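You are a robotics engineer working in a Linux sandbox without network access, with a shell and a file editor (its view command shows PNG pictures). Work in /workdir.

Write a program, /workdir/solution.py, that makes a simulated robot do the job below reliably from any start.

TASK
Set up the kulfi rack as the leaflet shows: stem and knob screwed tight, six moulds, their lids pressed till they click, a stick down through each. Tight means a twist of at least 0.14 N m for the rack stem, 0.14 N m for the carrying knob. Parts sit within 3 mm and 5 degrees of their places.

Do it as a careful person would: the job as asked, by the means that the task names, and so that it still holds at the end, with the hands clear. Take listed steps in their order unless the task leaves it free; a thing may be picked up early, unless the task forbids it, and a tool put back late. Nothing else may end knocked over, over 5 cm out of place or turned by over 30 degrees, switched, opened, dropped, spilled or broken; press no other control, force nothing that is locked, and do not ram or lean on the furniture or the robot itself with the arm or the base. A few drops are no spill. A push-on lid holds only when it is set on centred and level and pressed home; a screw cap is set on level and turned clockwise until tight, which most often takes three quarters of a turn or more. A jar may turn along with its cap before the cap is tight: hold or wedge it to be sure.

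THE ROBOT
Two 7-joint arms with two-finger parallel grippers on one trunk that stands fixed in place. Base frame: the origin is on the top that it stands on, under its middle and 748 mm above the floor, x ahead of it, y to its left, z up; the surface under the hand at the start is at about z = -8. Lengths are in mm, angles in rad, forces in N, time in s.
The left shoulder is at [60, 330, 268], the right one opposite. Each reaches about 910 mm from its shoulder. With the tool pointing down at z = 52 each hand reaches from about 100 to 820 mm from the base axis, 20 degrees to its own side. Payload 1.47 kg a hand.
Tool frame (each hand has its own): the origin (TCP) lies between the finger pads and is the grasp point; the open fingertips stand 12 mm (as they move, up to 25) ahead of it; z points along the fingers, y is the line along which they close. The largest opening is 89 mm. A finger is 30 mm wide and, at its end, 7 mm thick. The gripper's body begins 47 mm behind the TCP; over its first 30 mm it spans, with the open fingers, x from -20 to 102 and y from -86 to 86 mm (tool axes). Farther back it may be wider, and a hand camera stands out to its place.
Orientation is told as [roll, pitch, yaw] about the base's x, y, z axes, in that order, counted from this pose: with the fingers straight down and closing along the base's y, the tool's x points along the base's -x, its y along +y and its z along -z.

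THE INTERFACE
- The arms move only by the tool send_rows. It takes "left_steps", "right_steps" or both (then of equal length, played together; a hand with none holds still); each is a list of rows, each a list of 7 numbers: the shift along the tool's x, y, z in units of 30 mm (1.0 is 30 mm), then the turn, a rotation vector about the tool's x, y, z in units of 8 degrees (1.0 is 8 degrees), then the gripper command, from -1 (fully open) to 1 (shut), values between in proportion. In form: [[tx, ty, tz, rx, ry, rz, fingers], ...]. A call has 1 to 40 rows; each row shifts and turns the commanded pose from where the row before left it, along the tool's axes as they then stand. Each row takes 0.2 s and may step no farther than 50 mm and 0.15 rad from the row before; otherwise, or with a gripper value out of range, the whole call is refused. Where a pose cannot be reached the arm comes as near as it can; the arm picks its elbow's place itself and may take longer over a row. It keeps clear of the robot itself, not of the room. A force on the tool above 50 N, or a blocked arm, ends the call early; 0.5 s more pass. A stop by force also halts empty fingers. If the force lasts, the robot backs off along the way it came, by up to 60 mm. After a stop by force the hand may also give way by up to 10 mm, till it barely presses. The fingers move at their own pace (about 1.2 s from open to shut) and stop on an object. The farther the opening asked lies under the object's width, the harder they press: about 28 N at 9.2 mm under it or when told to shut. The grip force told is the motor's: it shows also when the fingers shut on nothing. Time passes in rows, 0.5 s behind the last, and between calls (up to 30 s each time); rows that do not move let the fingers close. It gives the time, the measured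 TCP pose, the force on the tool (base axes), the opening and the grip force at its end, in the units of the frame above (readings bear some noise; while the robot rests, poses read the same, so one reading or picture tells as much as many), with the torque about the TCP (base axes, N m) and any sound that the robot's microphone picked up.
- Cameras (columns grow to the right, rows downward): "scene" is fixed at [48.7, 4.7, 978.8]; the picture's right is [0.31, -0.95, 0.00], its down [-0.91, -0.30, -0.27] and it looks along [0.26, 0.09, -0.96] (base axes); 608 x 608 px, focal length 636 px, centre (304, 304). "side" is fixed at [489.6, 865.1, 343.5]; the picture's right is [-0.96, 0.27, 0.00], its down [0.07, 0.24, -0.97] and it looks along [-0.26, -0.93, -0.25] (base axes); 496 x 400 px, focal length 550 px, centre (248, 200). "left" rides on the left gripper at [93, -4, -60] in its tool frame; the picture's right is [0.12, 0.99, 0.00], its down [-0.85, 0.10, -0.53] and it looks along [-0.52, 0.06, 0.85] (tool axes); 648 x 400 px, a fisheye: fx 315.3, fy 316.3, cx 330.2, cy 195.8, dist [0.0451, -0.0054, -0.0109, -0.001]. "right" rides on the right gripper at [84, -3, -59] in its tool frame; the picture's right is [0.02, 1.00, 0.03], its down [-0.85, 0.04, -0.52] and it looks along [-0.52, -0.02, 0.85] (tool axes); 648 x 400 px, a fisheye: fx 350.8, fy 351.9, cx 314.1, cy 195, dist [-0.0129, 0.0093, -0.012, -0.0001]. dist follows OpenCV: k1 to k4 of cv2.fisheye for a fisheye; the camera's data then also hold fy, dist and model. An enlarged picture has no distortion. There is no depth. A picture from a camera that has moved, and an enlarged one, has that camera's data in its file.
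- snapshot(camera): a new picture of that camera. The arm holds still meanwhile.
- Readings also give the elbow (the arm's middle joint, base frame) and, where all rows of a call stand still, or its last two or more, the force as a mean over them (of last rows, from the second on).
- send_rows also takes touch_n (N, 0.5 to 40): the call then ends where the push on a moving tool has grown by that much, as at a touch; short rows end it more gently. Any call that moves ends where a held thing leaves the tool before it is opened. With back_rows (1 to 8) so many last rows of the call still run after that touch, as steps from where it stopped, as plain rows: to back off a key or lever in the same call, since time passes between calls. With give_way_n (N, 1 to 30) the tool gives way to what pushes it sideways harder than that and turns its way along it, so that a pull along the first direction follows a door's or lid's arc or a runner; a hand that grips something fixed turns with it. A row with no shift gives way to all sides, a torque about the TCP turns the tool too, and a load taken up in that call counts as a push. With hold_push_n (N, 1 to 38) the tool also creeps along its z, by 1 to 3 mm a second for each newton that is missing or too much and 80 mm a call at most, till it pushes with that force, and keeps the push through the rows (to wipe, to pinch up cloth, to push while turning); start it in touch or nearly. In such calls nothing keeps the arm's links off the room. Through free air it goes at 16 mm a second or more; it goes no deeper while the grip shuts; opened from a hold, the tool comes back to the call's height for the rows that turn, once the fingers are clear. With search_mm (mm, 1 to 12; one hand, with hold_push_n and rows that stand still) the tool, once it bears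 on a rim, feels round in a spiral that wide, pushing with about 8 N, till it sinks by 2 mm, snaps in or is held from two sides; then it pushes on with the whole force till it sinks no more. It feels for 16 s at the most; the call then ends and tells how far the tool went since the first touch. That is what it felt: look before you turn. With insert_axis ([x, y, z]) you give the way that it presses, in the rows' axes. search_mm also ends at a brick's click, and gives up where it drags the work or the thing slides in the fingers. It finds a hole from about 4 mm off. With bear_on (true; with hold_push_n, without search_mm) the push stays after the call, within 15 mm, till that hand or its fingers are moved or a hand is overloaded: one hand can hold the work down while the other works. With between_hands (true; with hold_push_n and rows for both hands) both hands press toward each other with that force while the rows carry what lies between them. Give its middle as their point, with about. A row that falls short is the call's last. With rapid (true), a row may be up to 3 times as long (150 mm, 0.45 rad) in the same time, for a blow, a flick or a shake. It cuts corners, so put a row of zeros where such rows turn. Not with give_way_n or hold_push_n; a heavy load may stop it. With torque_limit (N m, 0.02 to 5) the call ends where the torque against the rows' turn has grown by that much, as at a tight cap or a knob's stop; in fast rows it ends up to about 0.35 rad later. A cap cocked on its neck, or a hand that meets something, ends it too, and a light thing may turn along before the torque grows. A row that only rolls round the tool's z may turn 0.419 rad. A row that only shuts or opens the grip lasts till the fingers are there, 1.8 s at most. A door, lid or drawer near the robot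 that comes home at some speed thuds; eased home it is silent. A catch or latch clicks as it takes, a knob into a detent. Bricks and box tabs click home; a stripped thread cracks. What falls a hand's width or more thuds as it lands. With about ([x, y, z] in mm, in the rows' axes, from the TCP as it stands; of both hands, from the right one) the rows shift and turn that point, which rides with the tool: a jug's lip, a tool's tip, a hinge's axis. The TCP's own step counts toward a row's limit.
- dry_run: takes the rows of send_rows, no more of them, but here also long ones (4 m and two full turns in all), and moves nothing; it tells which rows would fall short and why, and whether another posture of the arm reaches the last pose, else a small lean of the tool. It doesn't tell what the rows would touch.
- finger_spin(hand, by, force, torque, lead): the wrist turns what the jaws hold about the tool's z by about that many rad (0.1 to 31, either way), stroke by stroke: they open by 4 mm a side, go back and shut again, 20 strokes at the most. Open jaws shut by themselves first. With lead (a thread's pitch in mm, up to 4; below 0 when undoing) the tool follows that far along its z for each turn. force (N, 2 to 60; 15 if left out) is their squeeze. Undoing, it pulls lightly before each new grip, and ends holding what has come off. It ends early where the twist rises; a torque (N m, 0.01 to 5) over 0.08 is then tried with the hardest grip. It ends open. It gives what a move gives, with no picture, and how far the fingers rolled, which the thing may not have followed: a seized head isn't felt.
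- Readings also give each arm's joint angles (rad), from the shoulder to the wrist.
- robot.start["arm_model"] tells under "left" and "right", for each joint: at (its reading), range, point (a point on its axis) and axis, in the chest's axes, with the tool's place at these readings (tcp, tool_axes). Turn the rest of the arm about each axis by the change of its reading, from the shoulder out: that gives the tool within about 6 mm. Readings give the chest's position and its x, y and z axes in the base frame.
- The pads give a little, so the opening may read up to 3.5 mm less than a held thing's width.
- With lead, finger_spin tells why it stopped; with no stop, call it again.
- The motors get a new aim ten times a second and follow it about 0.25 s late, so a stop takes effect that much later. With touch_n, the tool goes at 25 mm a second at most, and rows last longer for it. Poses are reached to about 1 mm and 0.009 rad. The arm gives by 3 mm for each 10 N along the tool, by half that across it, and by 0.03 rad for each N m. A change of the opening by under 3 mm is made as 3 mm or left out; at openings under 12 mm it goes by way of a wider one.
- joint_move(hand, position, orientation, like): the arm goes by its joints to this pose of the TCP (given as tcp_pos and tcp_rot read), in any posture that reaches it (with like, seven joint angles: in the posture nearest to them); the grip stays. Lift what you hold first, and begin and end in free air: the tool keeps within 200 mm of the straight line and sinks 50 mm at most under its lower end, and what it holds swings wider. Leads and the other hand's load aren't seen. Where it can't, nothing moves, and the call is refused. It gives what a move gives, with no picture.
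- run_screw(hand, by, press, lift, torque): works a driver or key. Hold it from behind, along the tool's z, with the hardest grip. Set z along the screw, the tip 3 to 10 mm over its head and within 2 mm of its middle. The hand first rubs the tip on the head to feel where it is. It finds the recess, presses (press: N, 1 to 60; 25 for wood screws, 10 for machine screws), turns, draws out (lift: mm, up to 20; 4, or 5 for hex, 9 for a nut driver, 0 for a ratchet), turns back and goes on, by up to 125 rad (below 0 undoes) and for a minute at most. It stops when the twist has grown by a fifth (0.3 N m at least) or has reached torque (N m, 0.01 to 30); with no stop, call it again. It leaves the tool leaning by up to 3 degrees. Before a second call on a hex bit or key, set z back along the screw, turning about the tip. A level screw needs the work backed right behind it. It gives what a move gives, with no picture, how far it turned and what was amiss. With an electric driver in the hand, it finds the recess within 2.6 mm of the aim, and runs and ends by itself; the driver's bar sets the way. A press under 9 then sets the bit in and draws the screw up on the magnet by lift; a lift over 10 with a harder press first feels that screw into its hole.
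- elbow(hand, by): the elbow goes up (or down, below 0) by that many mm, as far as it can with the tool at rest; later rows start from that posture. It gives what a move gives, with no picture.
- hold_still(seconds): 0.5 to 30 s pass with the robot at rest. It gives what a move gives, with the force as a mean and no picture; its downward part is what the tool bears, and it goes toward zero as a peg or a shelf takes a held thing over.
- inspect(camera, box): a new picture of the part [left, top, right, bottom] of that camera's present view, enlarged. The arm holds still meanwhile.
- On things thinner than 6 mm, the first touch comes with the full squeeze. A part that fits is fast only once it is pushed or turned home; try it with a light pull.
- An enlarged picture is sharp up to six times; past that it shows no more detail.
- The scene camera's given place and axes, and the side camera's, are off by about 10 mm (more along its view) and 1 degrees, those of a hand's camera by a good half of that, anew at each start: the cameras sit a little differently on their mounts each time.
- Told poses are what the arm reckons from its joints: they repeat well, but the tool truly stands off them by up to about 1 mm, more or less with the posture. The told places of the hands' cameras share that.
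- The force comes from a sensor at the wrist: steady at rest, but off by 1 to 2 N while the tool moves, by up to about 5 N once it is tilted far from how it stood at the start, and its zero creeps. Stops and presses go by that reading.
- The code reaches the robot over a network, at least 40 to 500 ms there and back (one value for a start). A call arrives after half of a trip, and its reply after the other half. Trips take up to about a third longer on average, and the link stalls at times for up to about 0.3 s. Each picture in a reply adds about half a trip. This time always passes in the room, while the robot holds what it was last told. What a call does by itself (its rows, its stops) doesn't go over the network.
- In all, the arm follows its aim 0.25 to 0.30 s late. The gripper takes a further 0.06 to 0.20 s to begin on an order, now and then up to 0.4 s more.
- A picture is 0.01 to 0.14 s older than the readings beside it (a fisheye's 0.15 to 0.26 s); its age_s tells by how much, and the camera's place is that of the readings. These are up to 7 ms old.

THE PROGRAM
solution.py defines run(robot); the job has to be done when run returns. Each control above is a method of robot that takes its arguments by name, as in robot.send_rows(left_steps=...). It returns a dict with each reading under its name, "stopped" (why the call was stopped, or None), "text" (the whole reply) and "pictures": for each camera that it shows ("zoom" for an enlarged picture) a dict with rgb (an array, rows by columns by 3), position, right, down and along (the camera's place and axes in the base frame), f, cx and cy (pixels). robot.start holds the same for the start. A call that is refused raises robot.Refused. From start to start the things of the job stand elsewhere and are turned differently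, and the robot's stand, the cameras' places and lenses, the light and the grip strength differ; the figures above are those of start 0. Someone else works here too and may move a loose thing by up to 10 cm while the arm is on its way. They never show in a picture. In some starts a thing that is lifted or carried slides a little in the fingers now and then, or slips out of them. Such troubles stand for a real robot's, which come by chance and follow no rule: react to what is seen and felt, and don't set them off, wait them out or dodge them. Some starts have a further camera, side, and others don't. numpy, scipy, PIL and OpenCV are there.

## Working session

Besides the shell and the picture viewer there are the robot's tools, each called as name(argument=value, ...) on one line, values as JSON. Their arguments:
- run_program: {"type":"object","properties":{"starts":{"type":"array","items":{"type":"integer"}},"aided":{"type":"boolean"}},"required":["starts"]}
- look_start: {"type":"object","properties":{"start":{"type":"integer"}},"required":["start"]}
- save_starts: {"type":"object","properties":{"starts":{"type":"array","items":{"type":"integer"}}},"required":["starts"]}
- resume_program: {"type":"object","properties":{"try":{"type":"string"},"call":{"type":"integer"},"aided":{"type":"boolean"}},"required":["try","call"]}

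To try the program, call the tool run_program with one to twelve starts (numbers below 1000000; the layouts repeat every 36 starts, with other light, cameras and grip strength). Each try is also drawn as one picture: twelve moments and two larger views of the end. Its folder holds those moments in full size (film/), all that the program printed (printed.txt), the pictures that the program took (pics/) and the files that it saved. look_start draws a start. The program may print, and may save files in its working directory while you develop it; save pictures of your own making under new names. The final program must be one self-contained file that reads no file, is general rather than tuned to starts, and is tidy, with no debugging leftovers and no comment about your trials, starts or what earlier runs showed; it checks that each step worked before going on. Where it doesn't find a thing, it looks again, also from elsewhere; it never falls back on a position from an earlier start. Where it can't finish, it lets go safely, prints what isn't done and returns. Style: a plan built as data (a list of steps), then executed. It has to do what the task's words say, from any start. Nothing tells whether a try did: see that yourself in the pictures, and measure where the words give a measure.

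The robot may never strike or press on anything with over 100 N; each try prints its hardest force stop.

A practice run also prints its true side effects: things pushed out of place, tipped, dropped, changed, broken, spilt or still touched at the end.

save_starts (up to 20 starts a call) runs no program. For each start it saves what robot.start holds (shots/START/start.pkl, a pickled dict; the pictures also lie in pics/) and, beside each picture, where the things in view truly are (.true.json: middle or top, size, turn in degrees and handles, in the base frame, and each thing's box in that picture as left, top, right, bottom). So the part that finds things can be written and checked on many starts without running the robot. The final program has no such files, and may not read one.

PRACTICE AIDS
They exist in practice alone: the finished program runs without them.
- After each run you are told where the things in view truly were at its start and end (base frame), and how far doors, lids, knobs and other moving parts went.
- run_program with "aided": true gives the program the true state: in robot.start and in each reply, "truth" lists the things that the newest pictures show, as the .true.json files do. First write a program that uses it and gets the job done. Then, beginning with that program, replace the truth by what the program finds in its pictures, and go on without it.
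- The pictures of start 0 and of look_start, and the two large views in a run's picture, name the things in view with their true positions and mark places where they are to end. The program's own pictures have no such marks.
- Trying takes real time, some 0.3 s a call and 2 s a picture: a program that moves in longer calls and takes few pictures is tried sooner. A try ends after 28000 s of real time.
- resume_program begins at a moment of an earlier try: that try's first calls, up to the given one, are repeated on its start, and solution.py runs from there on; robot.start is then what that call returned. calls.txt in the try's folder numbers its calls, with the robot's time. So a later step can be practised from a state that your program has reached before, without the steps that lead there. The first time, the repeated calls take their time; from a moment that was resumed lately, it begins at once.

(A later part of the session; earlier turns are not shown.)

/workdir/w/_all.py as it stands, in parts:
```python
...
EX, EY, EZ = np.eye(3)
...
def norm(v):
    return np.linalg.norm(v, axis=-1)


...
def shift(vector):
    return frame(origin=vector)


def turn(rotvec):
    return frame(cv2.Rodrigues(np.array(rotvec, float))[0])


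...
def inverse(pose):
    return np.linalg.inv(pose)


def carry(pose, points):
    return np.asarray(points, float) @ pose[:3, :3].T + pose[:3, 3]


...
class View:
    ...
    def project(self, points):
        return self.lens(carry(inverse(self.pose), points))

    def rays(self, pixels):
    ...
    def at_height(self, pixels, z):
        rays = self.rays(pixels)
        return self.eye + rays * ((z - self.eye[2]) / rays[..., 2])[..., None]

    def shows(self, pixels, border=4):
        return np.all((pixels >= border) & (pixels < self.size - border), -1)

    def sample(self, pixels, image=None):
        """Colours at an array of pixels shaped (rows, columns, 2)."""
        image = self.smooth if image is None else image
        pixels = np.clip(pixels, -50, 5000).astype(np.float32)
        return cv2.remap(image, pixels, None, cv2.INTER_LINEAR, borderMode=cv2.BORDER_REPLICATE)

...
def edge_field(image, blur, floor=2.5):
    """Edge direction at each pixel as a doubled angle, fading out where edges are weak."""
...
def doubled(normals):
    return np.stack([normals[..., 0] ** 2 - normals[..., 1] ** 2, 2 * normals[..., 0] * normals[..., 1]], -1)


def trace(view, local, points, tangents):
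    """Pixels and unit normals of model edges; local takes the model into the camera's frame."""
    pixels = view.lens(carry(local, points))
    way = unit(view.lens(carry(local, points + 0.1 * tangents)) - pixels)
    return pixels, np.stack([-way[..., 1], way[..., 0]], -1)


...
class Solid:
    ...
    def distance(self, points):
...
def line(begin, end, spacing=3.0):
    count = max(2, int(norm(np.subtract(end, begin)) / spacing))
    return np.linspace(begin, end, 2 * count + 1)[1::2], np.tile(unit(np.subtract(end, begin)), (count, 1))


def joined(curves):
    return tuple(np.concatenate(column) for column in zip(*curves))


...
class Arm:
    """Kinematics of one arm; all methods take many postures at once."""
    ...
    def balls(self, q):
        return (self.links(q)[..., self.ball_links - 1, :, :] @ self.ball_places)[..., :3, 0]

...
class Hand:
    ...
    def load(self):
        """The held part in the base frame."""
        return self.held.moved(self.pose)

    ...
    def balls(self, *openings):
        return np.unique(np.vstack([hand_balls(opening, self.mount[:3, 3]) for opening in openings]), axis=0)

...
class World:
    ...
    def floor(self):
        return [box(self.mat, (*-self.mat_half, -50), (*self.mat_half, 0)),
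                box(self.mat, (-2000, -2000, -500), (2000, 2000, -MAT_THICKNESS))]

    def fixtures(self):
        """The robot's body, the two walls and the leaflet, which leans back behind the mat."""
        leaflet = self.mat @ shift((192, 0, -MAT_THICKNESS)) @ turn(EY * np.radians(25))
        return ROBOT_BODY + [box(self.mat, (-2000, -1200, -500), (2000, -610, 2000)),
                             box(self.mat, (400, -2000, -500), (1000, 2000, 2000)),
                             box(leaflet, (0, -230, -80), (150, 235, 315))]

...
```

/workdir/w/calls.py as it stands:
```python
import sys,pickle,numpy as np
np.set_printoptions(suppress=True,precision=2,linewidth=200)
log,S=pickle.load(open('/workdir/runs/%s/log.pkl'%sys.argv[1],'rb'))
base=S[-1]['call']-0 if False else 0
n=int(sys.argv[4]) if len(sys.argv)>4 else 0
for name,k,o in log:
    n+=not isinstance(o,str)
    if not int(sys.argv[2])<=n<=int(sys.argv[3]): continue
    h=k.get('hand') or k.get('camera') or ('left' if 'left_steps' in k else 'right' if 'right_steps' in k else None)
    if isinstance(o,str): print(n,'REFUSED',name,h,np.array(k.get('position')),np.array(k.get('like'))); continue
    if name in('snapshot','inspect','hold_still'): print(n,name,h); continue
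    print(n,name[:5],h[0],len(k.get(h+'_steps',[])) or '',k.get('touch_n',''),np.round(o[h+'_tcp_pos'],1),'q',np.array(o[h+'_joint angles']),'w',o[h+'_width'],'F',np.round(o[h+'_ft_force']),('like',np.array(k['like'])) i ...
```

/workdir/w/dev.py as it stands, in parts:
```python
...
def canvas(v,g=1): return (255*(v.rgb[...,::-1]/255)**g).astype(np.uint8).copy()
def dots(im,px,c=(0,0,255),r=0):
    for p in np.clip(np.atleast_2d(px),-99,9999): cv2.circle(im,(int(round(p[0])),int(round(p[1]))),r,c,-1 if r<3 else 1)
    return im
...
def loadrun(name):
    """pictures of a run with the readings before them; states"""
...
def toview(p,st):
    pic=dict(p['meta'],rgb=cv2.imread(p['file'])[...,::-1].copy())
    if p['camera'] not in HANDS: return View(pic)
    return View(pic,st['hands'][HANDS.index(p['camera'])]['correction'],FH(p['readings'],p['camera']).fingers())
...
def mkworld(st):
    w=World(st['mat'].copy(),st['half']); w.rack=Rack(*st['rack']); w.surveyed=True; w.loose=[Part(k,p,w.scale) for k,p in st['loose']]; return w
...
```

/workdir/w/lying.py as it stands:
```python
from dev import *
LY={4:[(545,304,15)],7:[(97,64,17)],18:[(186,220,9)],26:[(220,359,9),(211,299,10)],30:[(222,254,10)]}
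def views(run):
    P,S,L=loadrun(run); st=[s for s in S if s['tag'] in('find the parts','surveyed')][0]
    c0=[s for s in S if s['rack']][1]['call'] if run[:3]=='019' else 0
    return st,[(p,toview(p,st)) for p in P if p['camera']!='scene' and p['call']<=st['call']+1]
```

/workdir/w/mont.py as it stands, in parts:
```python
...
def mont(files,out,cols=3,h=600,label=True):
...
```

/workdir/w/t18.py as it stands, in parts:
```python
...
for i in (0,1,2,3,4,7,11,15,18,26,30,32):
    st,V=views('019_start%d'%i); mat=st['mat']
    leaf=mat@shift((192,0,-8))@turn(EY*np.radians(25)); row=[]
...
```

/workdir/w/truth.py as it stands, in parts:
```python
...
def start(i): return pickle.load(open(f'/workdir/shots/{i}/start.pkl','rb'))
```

View /workdir/w/v.png

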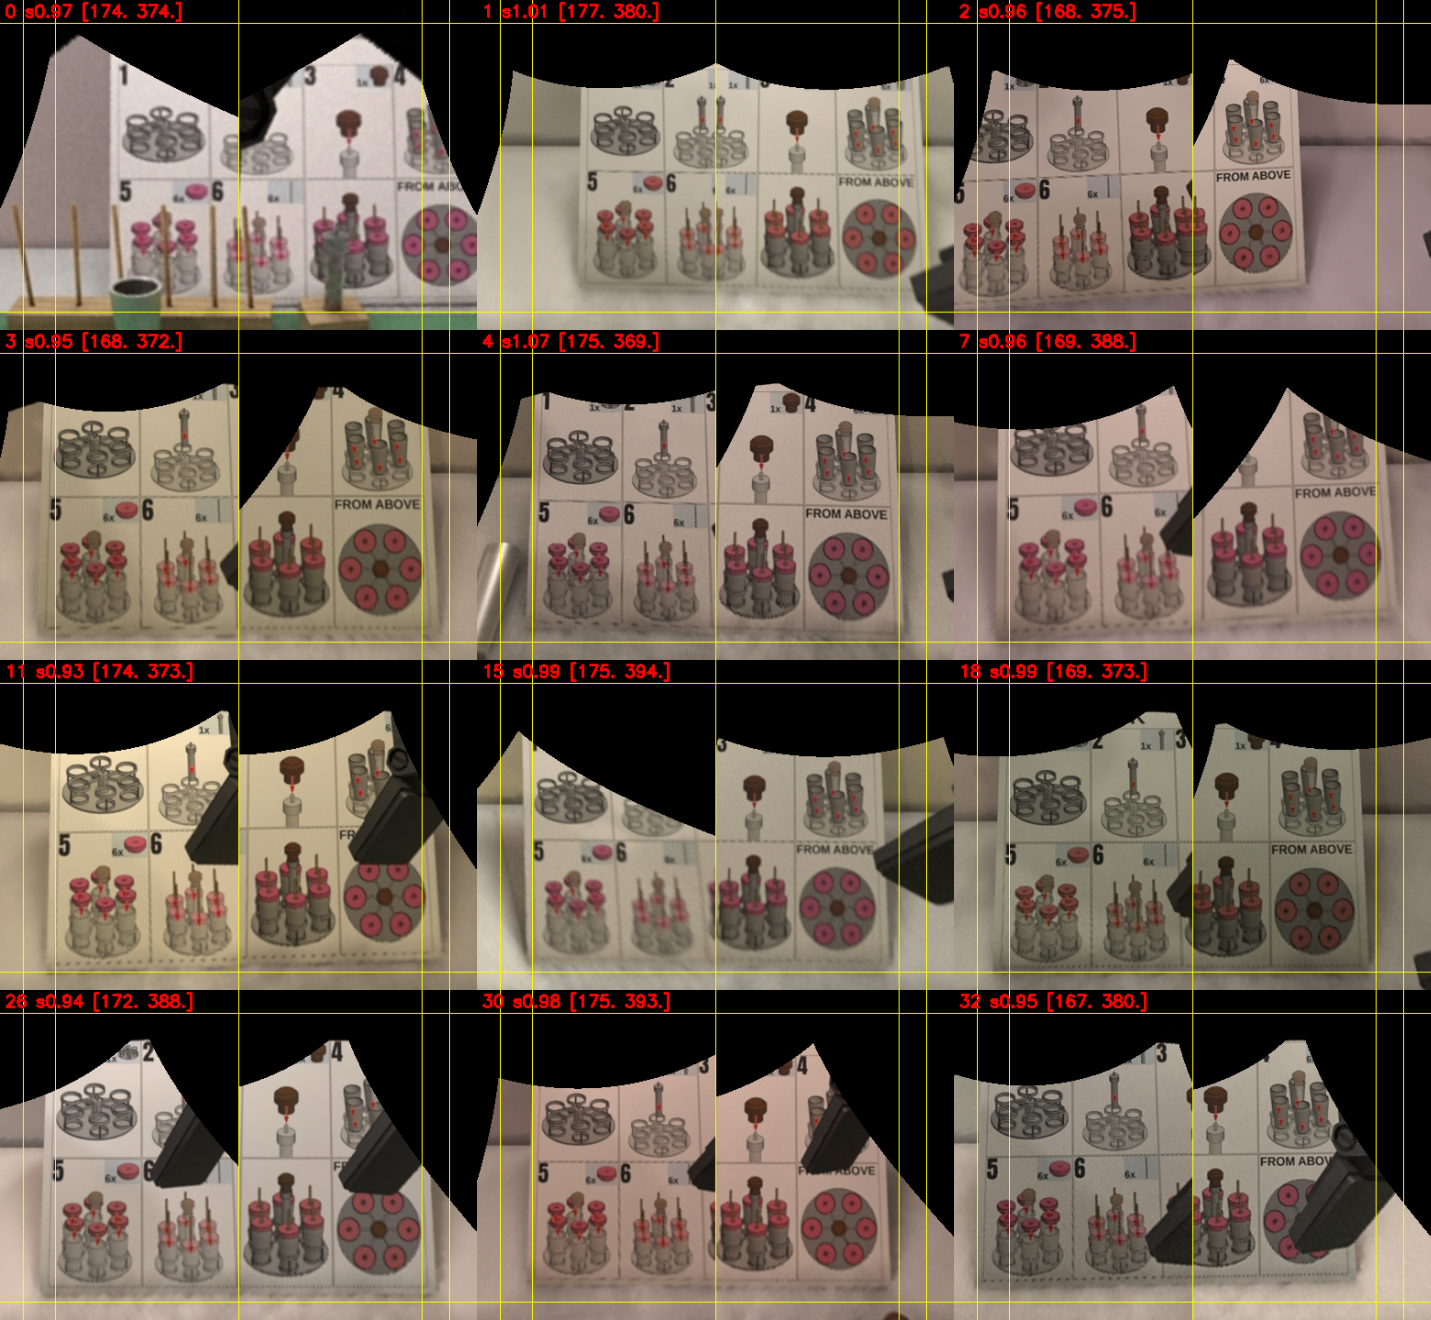

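```bash
cd /workdir/w && cat > t19.py <<'E'
from lying import *
import time
def sheet(hw=210,h=297): return joined([line((0,y,0),(0,y,h),15) for y in (-hw,hw)]+[line((0,-hw,z),(0,hw,z),15) for z in (0,h)])
ims=[]
for i in map(int,sys.argv[2:]):
    P,S,L=loadrun('019_start%d'%i); st,V=views('019_start%d'%i); mat=st['mat']; V=[v for p,v in V if not p['zoom'] and p['call']>45][:12]; t0=time.time()
    E=[edge_field(v.smooth,1.2) for v in V]; res=[]
    off=np.array([(x,y,-8) for x in range(160,290,4) for y in range(-120,121,4)],float)
    for lean in (20,23,26,29):
      for hw in (200,205,210,215,220):
        pts,tan=sheet(hw,hw*1.414); b=[]
        for yaw in np.arange(-7,8)*0.02:
            R=turn(EZ*yaw)@turn(EY*np.radians(lean)); tot=0
            for v,e in zip(V,E):
                if v.shows(v.project(carry(mat@shift((200,0,0))@R,pts))).mean()<0.25: continue
                px,n=trace(v,inverse(v.pose)@mat,carry(R,pts)+off[:,None],carry(R,tan))
                tot=tot+((v.sample(px,e)*doubled(n)).sum(2)*v.shows(px)).mean(1)
            b.append((tot.max(),lean,hw,yaw,*off[tot.argmax()]))
        res.append(max(b))
    res.sort(reverse=True); print(i,time.time()-t0); print(np.array(res[:3]),flush=True)
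    s,lean,hw,yaw,*o=res[0]; pose=mat@shift(o)@turn(EZ*yaw)@turn(EY*np.radians(lean)); pts=carry(pose,sheet(hw,hw*1.414)[0])
    for v in sorted(V,key=lambda v:-v.shows(v.project(pts)).sum())[:2]: ims.append(dots(canvas(v),v.project(pts),r=1))
    v=[toview(p,st) for p in P if p['camera']=='scene'][0]; ims.append(dots(canvas(v),v.project(pts),r=1)[:400])
mont(ims,sys.argv[1],3,340)
E
export OMP_NUM_THREADS=1; (python t19.py v.png 0 1 2 > a.txt &  python t19.py v2.png 4 15 7 > b.txt; wait); cat a.txt b.txt
```

```text
0 197.2121992111206
[[  0.9   29.   210.     0.02 200.   -76.    -8.  ]
 [  0.87  29.   215.     0.02 200.   -72.    -8.  ]
 [  0.86  29.   205.     0.   176.   -76.    -8.  ]]
1 97.53677654266357
[[  0.47  29.   200.    -0.02 204.   -48.    -8.  ]
 [  0.44  29.   205.    -0.04 200.   -52.    -8.  ]
 [  0.42  29.   210.    -0.04 200.   -56.    -8.  ]]
2 97.8483657836914
[[  0.55  26.   200.     0.06 204.    72.    -8.  ]
 [  0.54  29.   200.     0.04 200.    72.    -8.  ]
 [  0.51  29.   205.     0.06 204.    68.    -8.  ]]
4 159.7511818408966
[[  0.63  29.   200.     0.   176.    -8.    -8.  ]
 [  0.63  26.   200.     0.   176.    20.    -8.  ]
 [  0.61  29.   205.    -0.02 196.     4.    -8.  ]]
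15 148.70551419258118
[[  0.82  26.   200.     0.   176.     4.    -8.  ]
 [  0.81  26.   205.     0.   176.     8.    -8.  ]
 [  0.81  29.   200.     0.   176.     8.    -8.  ]]
7 96.61806106567383
[[  0.51  29.   200.     0.02 196.    16.    -8.  ]
 [  0.49  29.   215.     0.02 196.     0.    -8.  ]
 [  0.47  29.   210.     0.04 200.     4.    -8.  ]]
```

View /workdir/w/v.png

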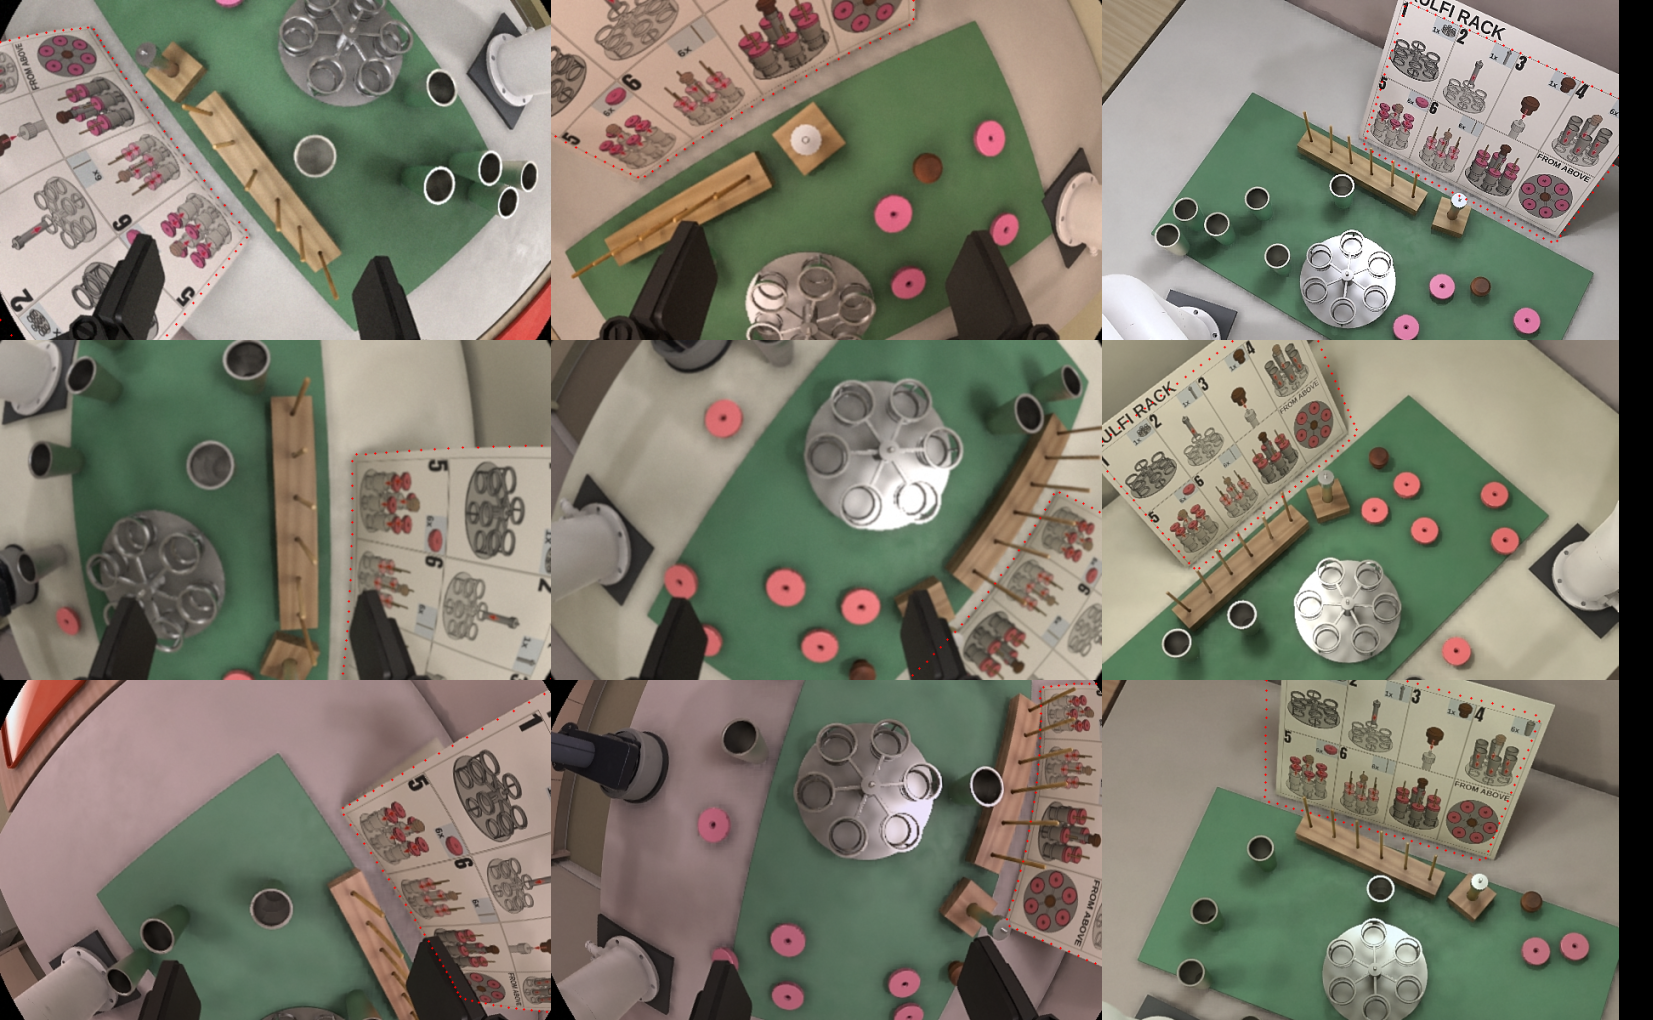

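```bash
cd /workdir/w && cat > t20.py <<'E'
from lying import *
sift=cv2.SIFT_create(); bf=cv2.BFMatcher(); rng=np.random.default_rng(0); ims=[]; OUT={}
for run in ['019_start%d'%i for i in (0,1,2,3,4,7,11,15,18,26,30,32)]+['017_start%d'%i for i in (21,23,27,33)]:
    P,S,L=loadrun(run); st,V=views(run); mat=st['mat']; V=[v for p,v in V if not p['zoom']][:16]
    F=[]
    for v in V:
        k,d=sift.detectAndCompute(cv2.cvtColor(canvas(v),6),None); px=np.array([q.pt for q in k]); g=carry(inverse(mat),v.at_height(px,0)); m=(g[:,0]>185)&(v.rays(px)[:,2]<0); F.append((v.rays(px[m]),d[m]))
    X=[]
    for a,b in itertools.combinations(range(len(V)),2):
        if min(len(F[a][0]),len(F[b][0]))<20 or norm(V[a].eye-V[b].eye)<80: continue
        for m,n in bf.knnMatch(F[a][1],F[b][1],2):
            if m.distance<0.7*n.distance:
                r,s=F[a][0][m.queryIdx],F[b][0][m.trainIdx]; t=np.linalg.lstsq(np.c_[r,-s],V[b].eye-V[a].eye,rcond=None)[0]; p,q=V[a].eye+t[0]*r,V[b].eye+t[1]*s
                if norm(p-q)<2 and t.min()>50: X.append((p+q)/2)
    X=carry(inverse(mat),X); X=X[(X[:,0]>185)&(X[:,2]>5)]; bst=None
    for _ in range(300):
        k=rng.choice(len(X),3); A=np.c_[np.ones(len(X)),X[:,1],X[:,2]+8]; c=np.linalg.lstsq(A[k],X[k,0],rcond=None)[0]; m=np.abs(A@c-X[:,0])<3
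        if bst is None or m.sum()>bst.sum(): bst=m
    c=np.linalg.lstsq(A[bst],X[bst,0],rcond=None)[0]
    print(run,bst.sum(),len(X),'x %.0f gap %.0f yaw %.1f lean %.1f'%(c[0],c[0]-st['half'][0],-np.degrees(c[1]),np.degrees(np.arctan(c[2]))))
    leaf=mat@shift((c[0],0,-8))@turn(-EZ*c[1])@turn(EY*np.arctan(c[2])); OUT[run]=leaf
    ys=np.arange(330,-330,-1.); zs=np.arange(400,-20,-1.); G=carry(leaf,ys[None,:,None]*EY+zs[:,None,None]*EZ)
    A=np.array([np.where(v.shows(v.project(G))[...,None],v.sample(v.project(G),v.rgb),np.nan) for v in V]); im=np.nan_to_num(np.nanmedian(A,0))[...,::-1].astype(np.uint8).copy()
    for y in range(-300,301,100): cv2.line(im,(330-y,0),(330-y,30),(0,255,255),1); cv2.line(im,(330-y,400),(330-y,420),(0,255,255),1)
    for z in range(0,400,100): cv2.line(im,(0,400-z),(40,400-z),(0,255,255),1)
    cv2.putText(im,run,(5,50),0,0.8,(0,0,255),2); ims.append(im)
mont(ims,'v.png',4,270); pickle.dump(OUT,open('leaf.pkl','wb'))
E
python t20.py 2>&1 | grep -v -i -e warn -e nanmedian
```

```text
019_start0 1175 1692 x 194 gap 20 yaw 1.4 lean 29.6
019_start1 937 1053 x 202 gap 25 yaw -1.1 lean 30.0
019_start2 1137 1391 x 200 gap 32 yaw 2.6 lean 29.9
019_start3 607 663 x 191 gap 23 yaw 0.0 lean 29.8
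019_start4 991 1295 x 192 gap 17 yaw -1.4 lean 30.0
019_start7 400 475 x 197 gap 28 yaw 2.1 lean 29.8
019_start11 673 814 x 191 gap 17 yaw 1.1 lean 30.0
019_start15 572 621 x 192 gap 17 yaw -0.2 lean 29.7
019_start18 908 1059 x 186 gap 17 yaw 0.2 lean 29.7
019_start26 1500 1813 x 194 gap 21 yaw 0.0 lean 29.7
019_start30 1332 1432 x 201 gap 25 yaw -0.1 lean 29.8
019_start32 847 975 x 201 gap 34 yaw 1.0 lean 29.9
017_start21 489 512 x 192 gap 19 yaw 0.2 lean 29.9
017_start23 422 498 x 207 gap 38 yaw -1.0 lean 29.4
017_start27 1173 1308 x 189 gap 15 yaw 0.0 lean 29.8
017_start33 729 862 x 189 gap 21 yaw 0.0 lean 29.9
```

View /workdir/w/v.png

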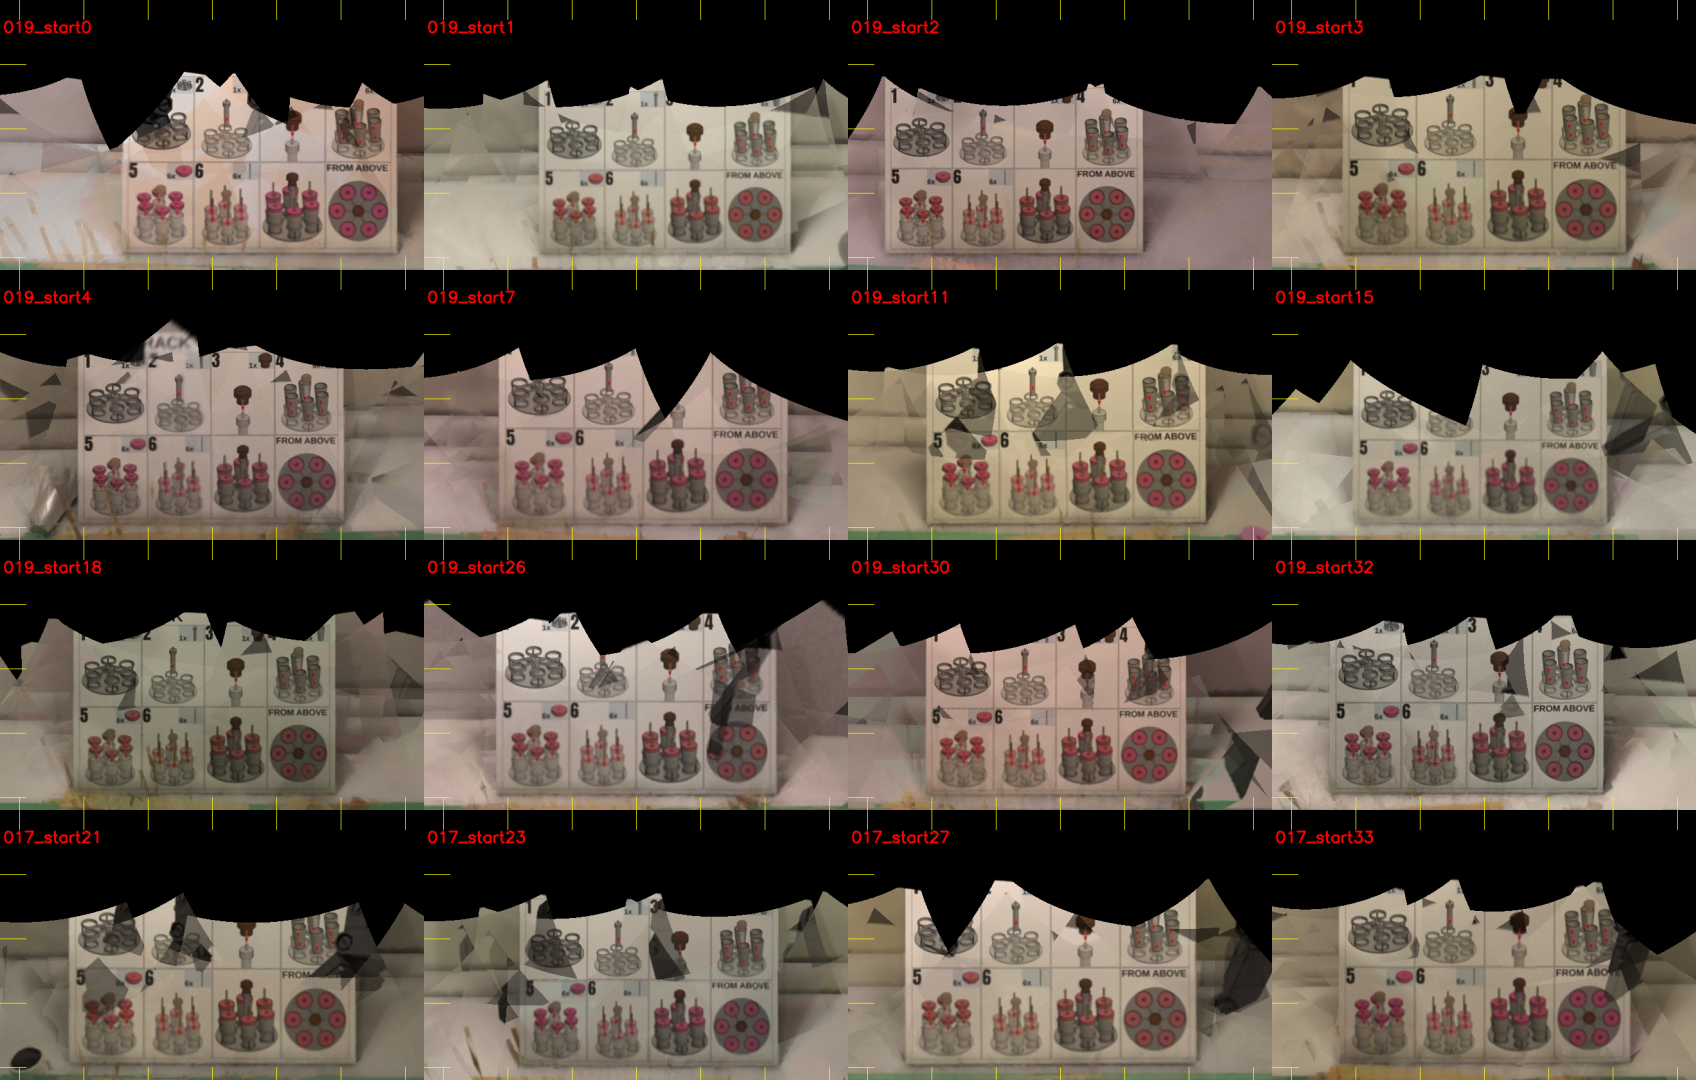

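```bash
cd /workdir/w && python calls.py 019_start2 433 440; cat > t21.py <<'E'
from lying import *
P,S,L=loadrun('019_start2'); st=S[-1]; w=mkworld(st); arm=Arm(start(2),'right'); L=[l for l in L if not isinstance(l[2],str)]
q=np.array(L[437][2]['right_joint angles']); B=arm.balls(q)
for k,s in enumerate(w.fixtures()+w.floor()): d=s.distance(B)-arm.ball_radii; print(k,d[4:].argmin()+4,d[4:].min().round(),end=' | ')
print(carry(inverse(w.mat),B[8:16]).round())
ims=[]
for run in ['019_start%d'%i for i in (0,1,2,3,4,7,11,15,18,26,30,32)]:
    st,V=views(run); mat=st['mat']; V=[v for p,v in V if not p['zoom']][:30]
    ys=np.arange(900,-900,-3.); xs=np.arange(600,-600,-3.); G=carry(mat,ys[None,:,None]*EY+xs[:,None,None]*EX-8*EZ)
    A=np.array([np.where(v.shows(v.project(G))[...,None],v.sample(v.project(G),v.rgb),np.nan) for v in V]); im=np.nan_to_num(np.nanmedian(A,0))[...,::-1].astype(np.uint8).copy()
    cv2.line(im,(0,67),(600,67),(0,255,255),1); cv2.line(im,(503,0),(503,400),(0,255,255),1)
    cv2.putText(im,run,(5,30),0,0.8,(0,0,255),2); ims.append(im)
mont(ims,'v.png',3,340)
E
python t21.py 2>&1 | grep -v -i -e warn -e nanmedian
```

```text
433 inspect right
434 joint r   [ 225.8 -212.4  125.7] q [ 0.76 -0.68  0.17  2.92 -0.21  1.12 -0.08] w 59.2 F [-1.  1.  0.]  
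435 send_ r 1  [ 226.1 -212.5   86.9] q [ 0.73 -0.55  0.2   2.98 -0.25  0.94 -0.02] w 59.2 F [-1.  1.  0.]  
436 hold_still None
437 inspect right
438 send_ r 3  [ 222.4 -214.7   60.6] q [ 1.17 -0.73 -0.38  3.16 -0.84  0.86  0.47] w 59.2 F [-0.  1.  0.]  stopped in row 3 (right hand): the arm was blocked (forearm 
439 joint r   [ 509.1 -205.3  128. ] q [ 0.39  0.18 -0.02  2.12 -0.31  0.95 -1.06] w 59.2 F [-1.  1.  0.]  
440 send_ r 1  [ 508.4 -205.8   89.1] q [ 0.39  0.24 -0.02  2.17 -0.34  0.84 -1.03] w 59.2 F [-0.  1.  0.]  
0 19 207.0 | 1 19 202.0 | 2 17 156.0 | 3 19 169.0 | 4 19 438.0 | 5 19 169.0 | 6 19 459.0 | 7 17 427.0 | 8 19 181.0 | 9 19 105.0 | 10 8 -33.0 | 11 15 539.0 | 12 19 416.0 | 13 19 161.0 | 14 19 163.0 | [[-352. -587.  499.]
 [-407. -533.  519.]
 [-331. -447.  500.]
 [-311. -406.  447.]
 [-297. -379.  413.]
 [-233. -362.  399.]
 [-196. -338.  372.]
 [-189. -305.  327.]]
```

View /workdir/w/v.png

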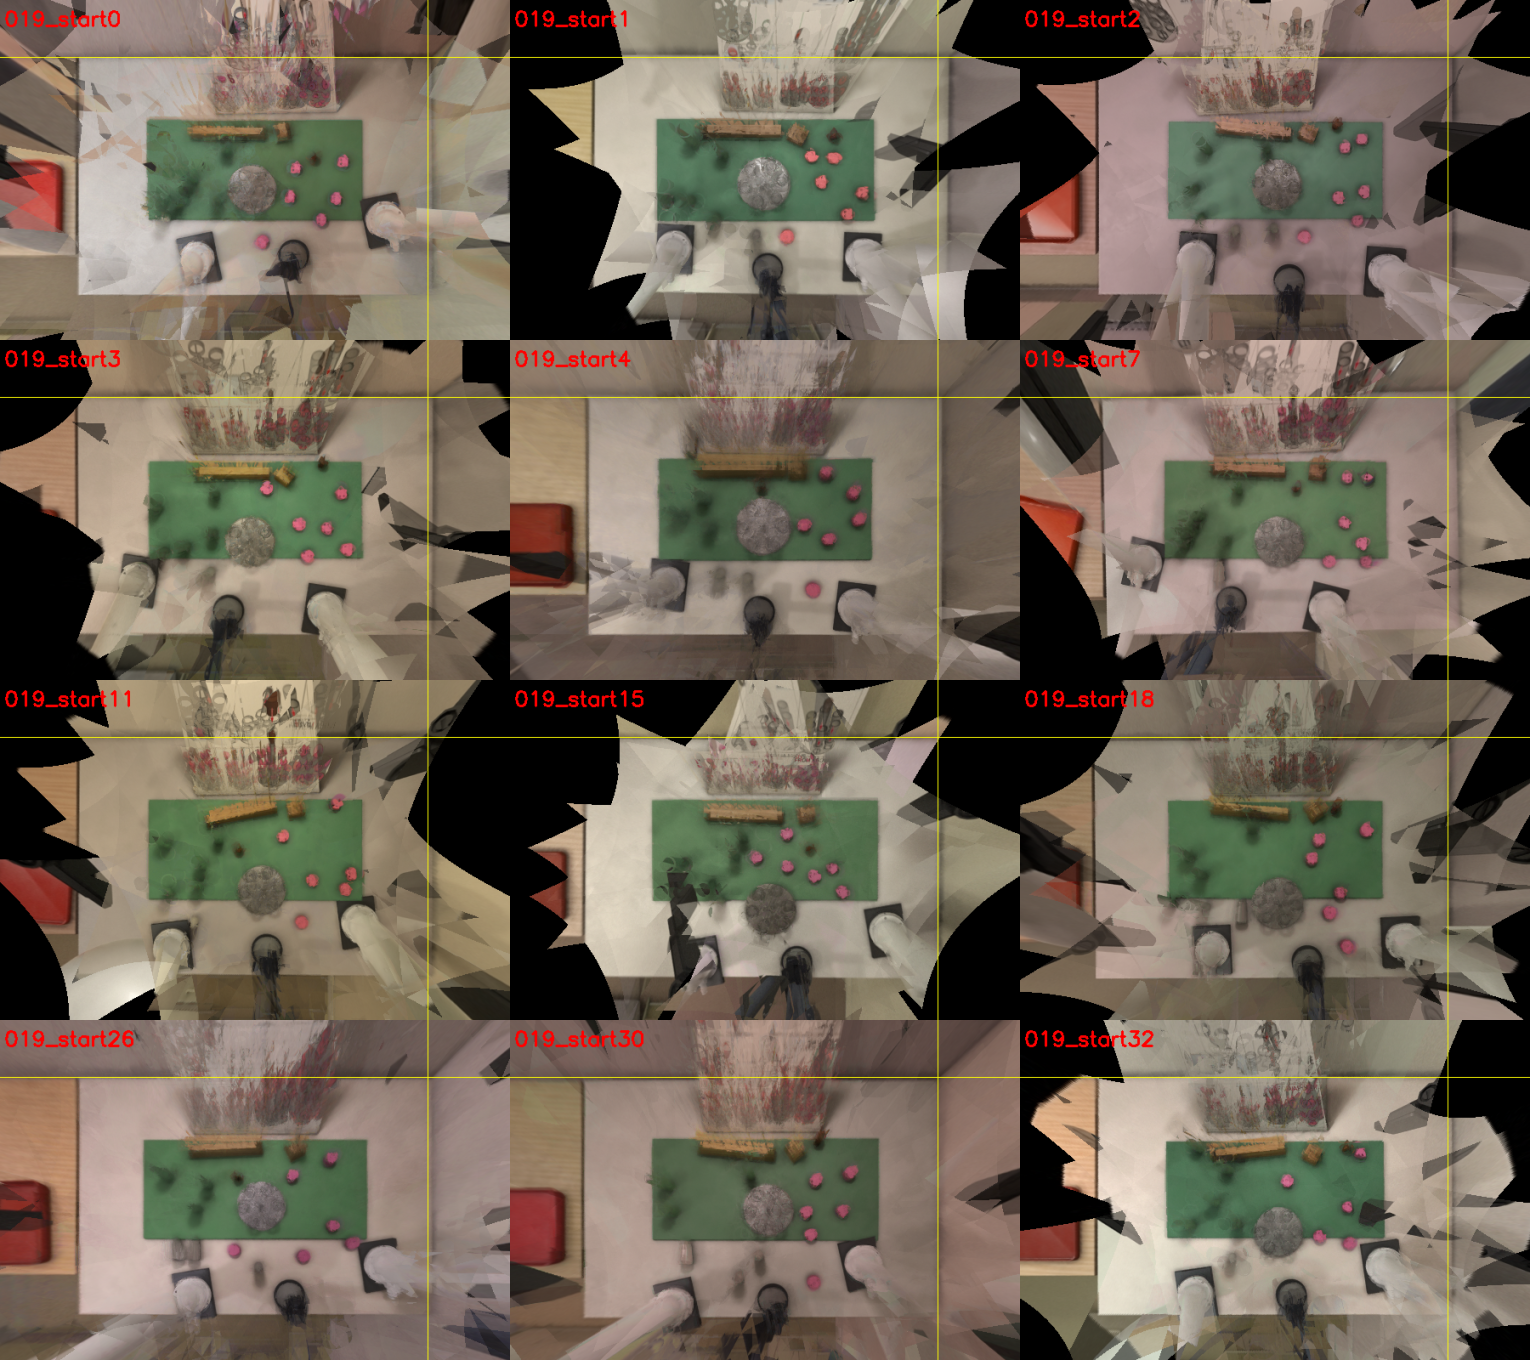

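```bash
cd /workdir/w && python - <<'E'
import glob,re,numpy as np,collections
np.set_printoptions(suppress=True,precision=1,linewidth=200)
D=collections.defaultdict(list); R=collections.defaultdict(list); H=collections.defaultdict(list)
for d in glob.glob('/workdir/runs/019*'):
    rest=None; host=None
    for l in open(d+'/printed.txt'):
        if 'rests at' in l: rest=float(l.split()[2])
        m=re.search(r'host \[(.*)\] share ([-\d.]+)',l)
        if m: host=[*map(float,m[1].split()),100*float(m[2])]
        m=re.search(r'examine (\w+) \[.*\] tilt ([\d.]+) moved \[(.*)\] share ([-\d.]+)',l)
        if m and rest is not None:
            v=np.array(m[3].split(),float); D[m[1]].append((rest,np.hypot(*v[:2]),v[2],float(m[2]),100*float(m[4]))); rest=None
            if host: H[m[1]].append(host); host=None
for k,v in D.items():
    print(k,len(v),'rest, xy, z, tilt, share'); print(np.percentile(v,[0,10,50,90,100],axis=0).T)
    if H[k]: print(' host',np.percentile(H[k],[0,50,100],axis=0).T.tolist())
import pickle
L,S=pickle.load(open('/workdir/runs/019_start2/log.pkl','rb'))
T=[l[2]['truth'] for l in L if not isinstance(l[2],str) and l[2].get('truth')]
for t in max(T[-12:],key=len): print(t)
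E
```

```text
stem 12 rest, xy, z, tilt, share
[[ 2.3  2.4  2.7  3.6  3.8]
 [ 0.4  0.4  0.7  0.9  1.3]
 [ 2.   2.1  2.5  3.   3.3]
 [ 0.1  0.1  0.2  3.6  4.3]
 [67.  71.1 76.  84.8 89. ]]
knob 10 rest, xy, z, tilt, share
[[ 5.2  5.5  5.9  6.8  7. ]
 [ 0.1  0.2  0.4  0.6  0.7]
 [ 4.9  5.5  6.   6.6  6.7]
 [ 0.   0.   0.1  0.6  4.3]
 [75.  79.5 84.5 91.  91. ]]
 host [[-0.4, -0.1, 0.3], [-0.2, -0.1, 0.2], [-0.1, -0.0, 0.0], [53.0, 68.0, 74.0]]
mould 55 rest, xy, z, tilt, share
[[-1.3 -1.  -0.7 -0.5  1.5]
 [ 0.1  0.2  0.5  0.8  1.8]
 [-1.1 -0.9 -0.6 -0.4 -0.2]
 [ 0.   0.1  0.3  0.4  0.6]
 [86.  90.  94.  96.  97. ]]
lid 33 rest, xy, z, tilt, share
[[ 0.8  1.1  1.4  1.6  1.9]
 [ 0.1  0.2  0.6  1.   2.1]
 [-0.2 -0.1  0.5  1.6  1.7]
 [ 0.   0.   0.1  0.2  0.3]
 [82.  83.  87.  91.  93. ]]
 host [[-1.1, -0.1, 0.8], [-0.8, 0.1, 0.8], [-0.6, -0.3, 0.0], [63.0, 73.0, 82.0]]
stick 13 rest, xy, z, tilt, share
[[-1.1 -0.8  0.   0.9  1.6]
 [ 0.2  0.2  0.4  0.8  1. ]
 [ 0.   0.   0.   0.   0. ]
 [ 0.1  0.1  0.2  0.3  0.4]
 [66.  66.4 69.  70.8 71. ]]
 host [[-0.8, 0.0, 0.4], [-0.4, 0.1, 0.4], [0.0, 0.0, 0.0], [52.0, 69.0, 79.0]]
{'name': 'mould rack', 'centre': [332.0, 72.0, 30.0], 'size': [173.0, 173.0, 61.0], 'yaw': -92.0, 'tilt': 0, 'foot_top_z': [-1.0, 60.0]}
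{'name': 'kulfi mould', 'centre': [335.0, 133.0, 42.0], 'size': [43.0, 43.0, 77.0], 'yaw': -50.0, 'tilt': 0, 'foot_top_z': [4.0, 81.0]}
{'name': 'bamboo stick', 'centre': [387.0, 100.0, 70.0], 'size': [5.0, 5.0, 125.0], 'yaw': 109.0, 'tilt': 0, 'foot_top_z': [8.0, 132.0]}
{'name': 'kulfi mould', 'centre': [385.0, 39.0, 42.0], 'size': [43.0, 43.0, 77.0], 'yaw': 118.0, 'tilt': 0, 'foot_top_z': [4.0, 81.0]}
{'name': 'bamboo stick', 'centre': [334.0, 134.0, 70.0], 'size': [5.0, 5.0, 125.0], 'yaw': 36.0, 'tilt': 0, 'foot_top_z': [8.0, 132.0]}
{'name': 'kulfi mould', 'centre': [330.0, 10.0, 42.0], 'size': [43.0, 43.0, 77.0], 'yaw': 0.0, 'tilt': 0, 'foot_top_z': [4.0, 81.0]}
{'name': 'bamboo stick', 'centre': [280.0, 104.0, 70.0], 'size': [5.0, 5.0, 125.0], 'yaw': 66.0, 'tilt': 0, 'foot_top_z': [8.0, 132.0]}
{'name': 'kulfi mould', 'centre': [280.0, 105.0, 42.0], 'size': [43.0, 43.0, 77.0], 'yaw': -135.0, 'tilt': 0, 'foot_top_z': [4.0, 81.0]}
{'name': 'bamboo stick', 'centre': [277.0, 43.0, 70.0], 'size': [5.0, 5.0, 125.0], 'yaw': 58.0, 'tilt': 0, 'foot_top_z': [8.0, 132.0]}
{'name': 'kulfi mould', 'centre': [387.0, 101.0, 42.0], 'size': [43.0, 43.0, 77.0], 'yaw': -15.0, 'tilt': 0, 'foot_top_z': [4.0, 81.0]}
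{'name': 'bamboo stick', 'centre': [330.0, 11.0, 70.0], 'size': [5.0, 5.0, 125.0], 'yaw': -2.0, 'tilt': 0, 'foot_top_z': [8.0, 132.0]}
{'name': 'kulfi mould', 'centre': [277.0, 43.0, 42.0], 'size': [43.0, 43.0, 77.0], 'yaw': -19.0, 'tilt': 0, 'foot_top_z': [4.0, 81.0]}
{'name': 'bamboo stick', 'centre': [385.0, 39.0, 207.0], 'size': [5.0, 5.0, 125.0], 'yaw': -123.0, 'tilt': 1, 'foot_top_z': [144.0, 269.0]}
{'name': 'rack stem', 'centre': [332.0, 72.0, 101.0], 'size': [25.0, 25.0, 108.0], 'yaw': -34.0, 'tilt': 0, 'foot_top_z': [47.0, 155.0]}
{'name': 'carrying knob', 'centre': [332.0, 72.0, 159.0], 'size': [35.0, 35.0, 32.0], 'yaw': -57.0, 'tilt': 0, 'foot_top_z': [143.0, 175.0]}
{'name': 'mould lid', 'centre': [335.0, 133.0, 82.0], 'size': [45.0, 45.0, 16.0], 'yaw': -130.0, 'tilt': 0, 'foot_top_z': [74.0, 90.0]}
```

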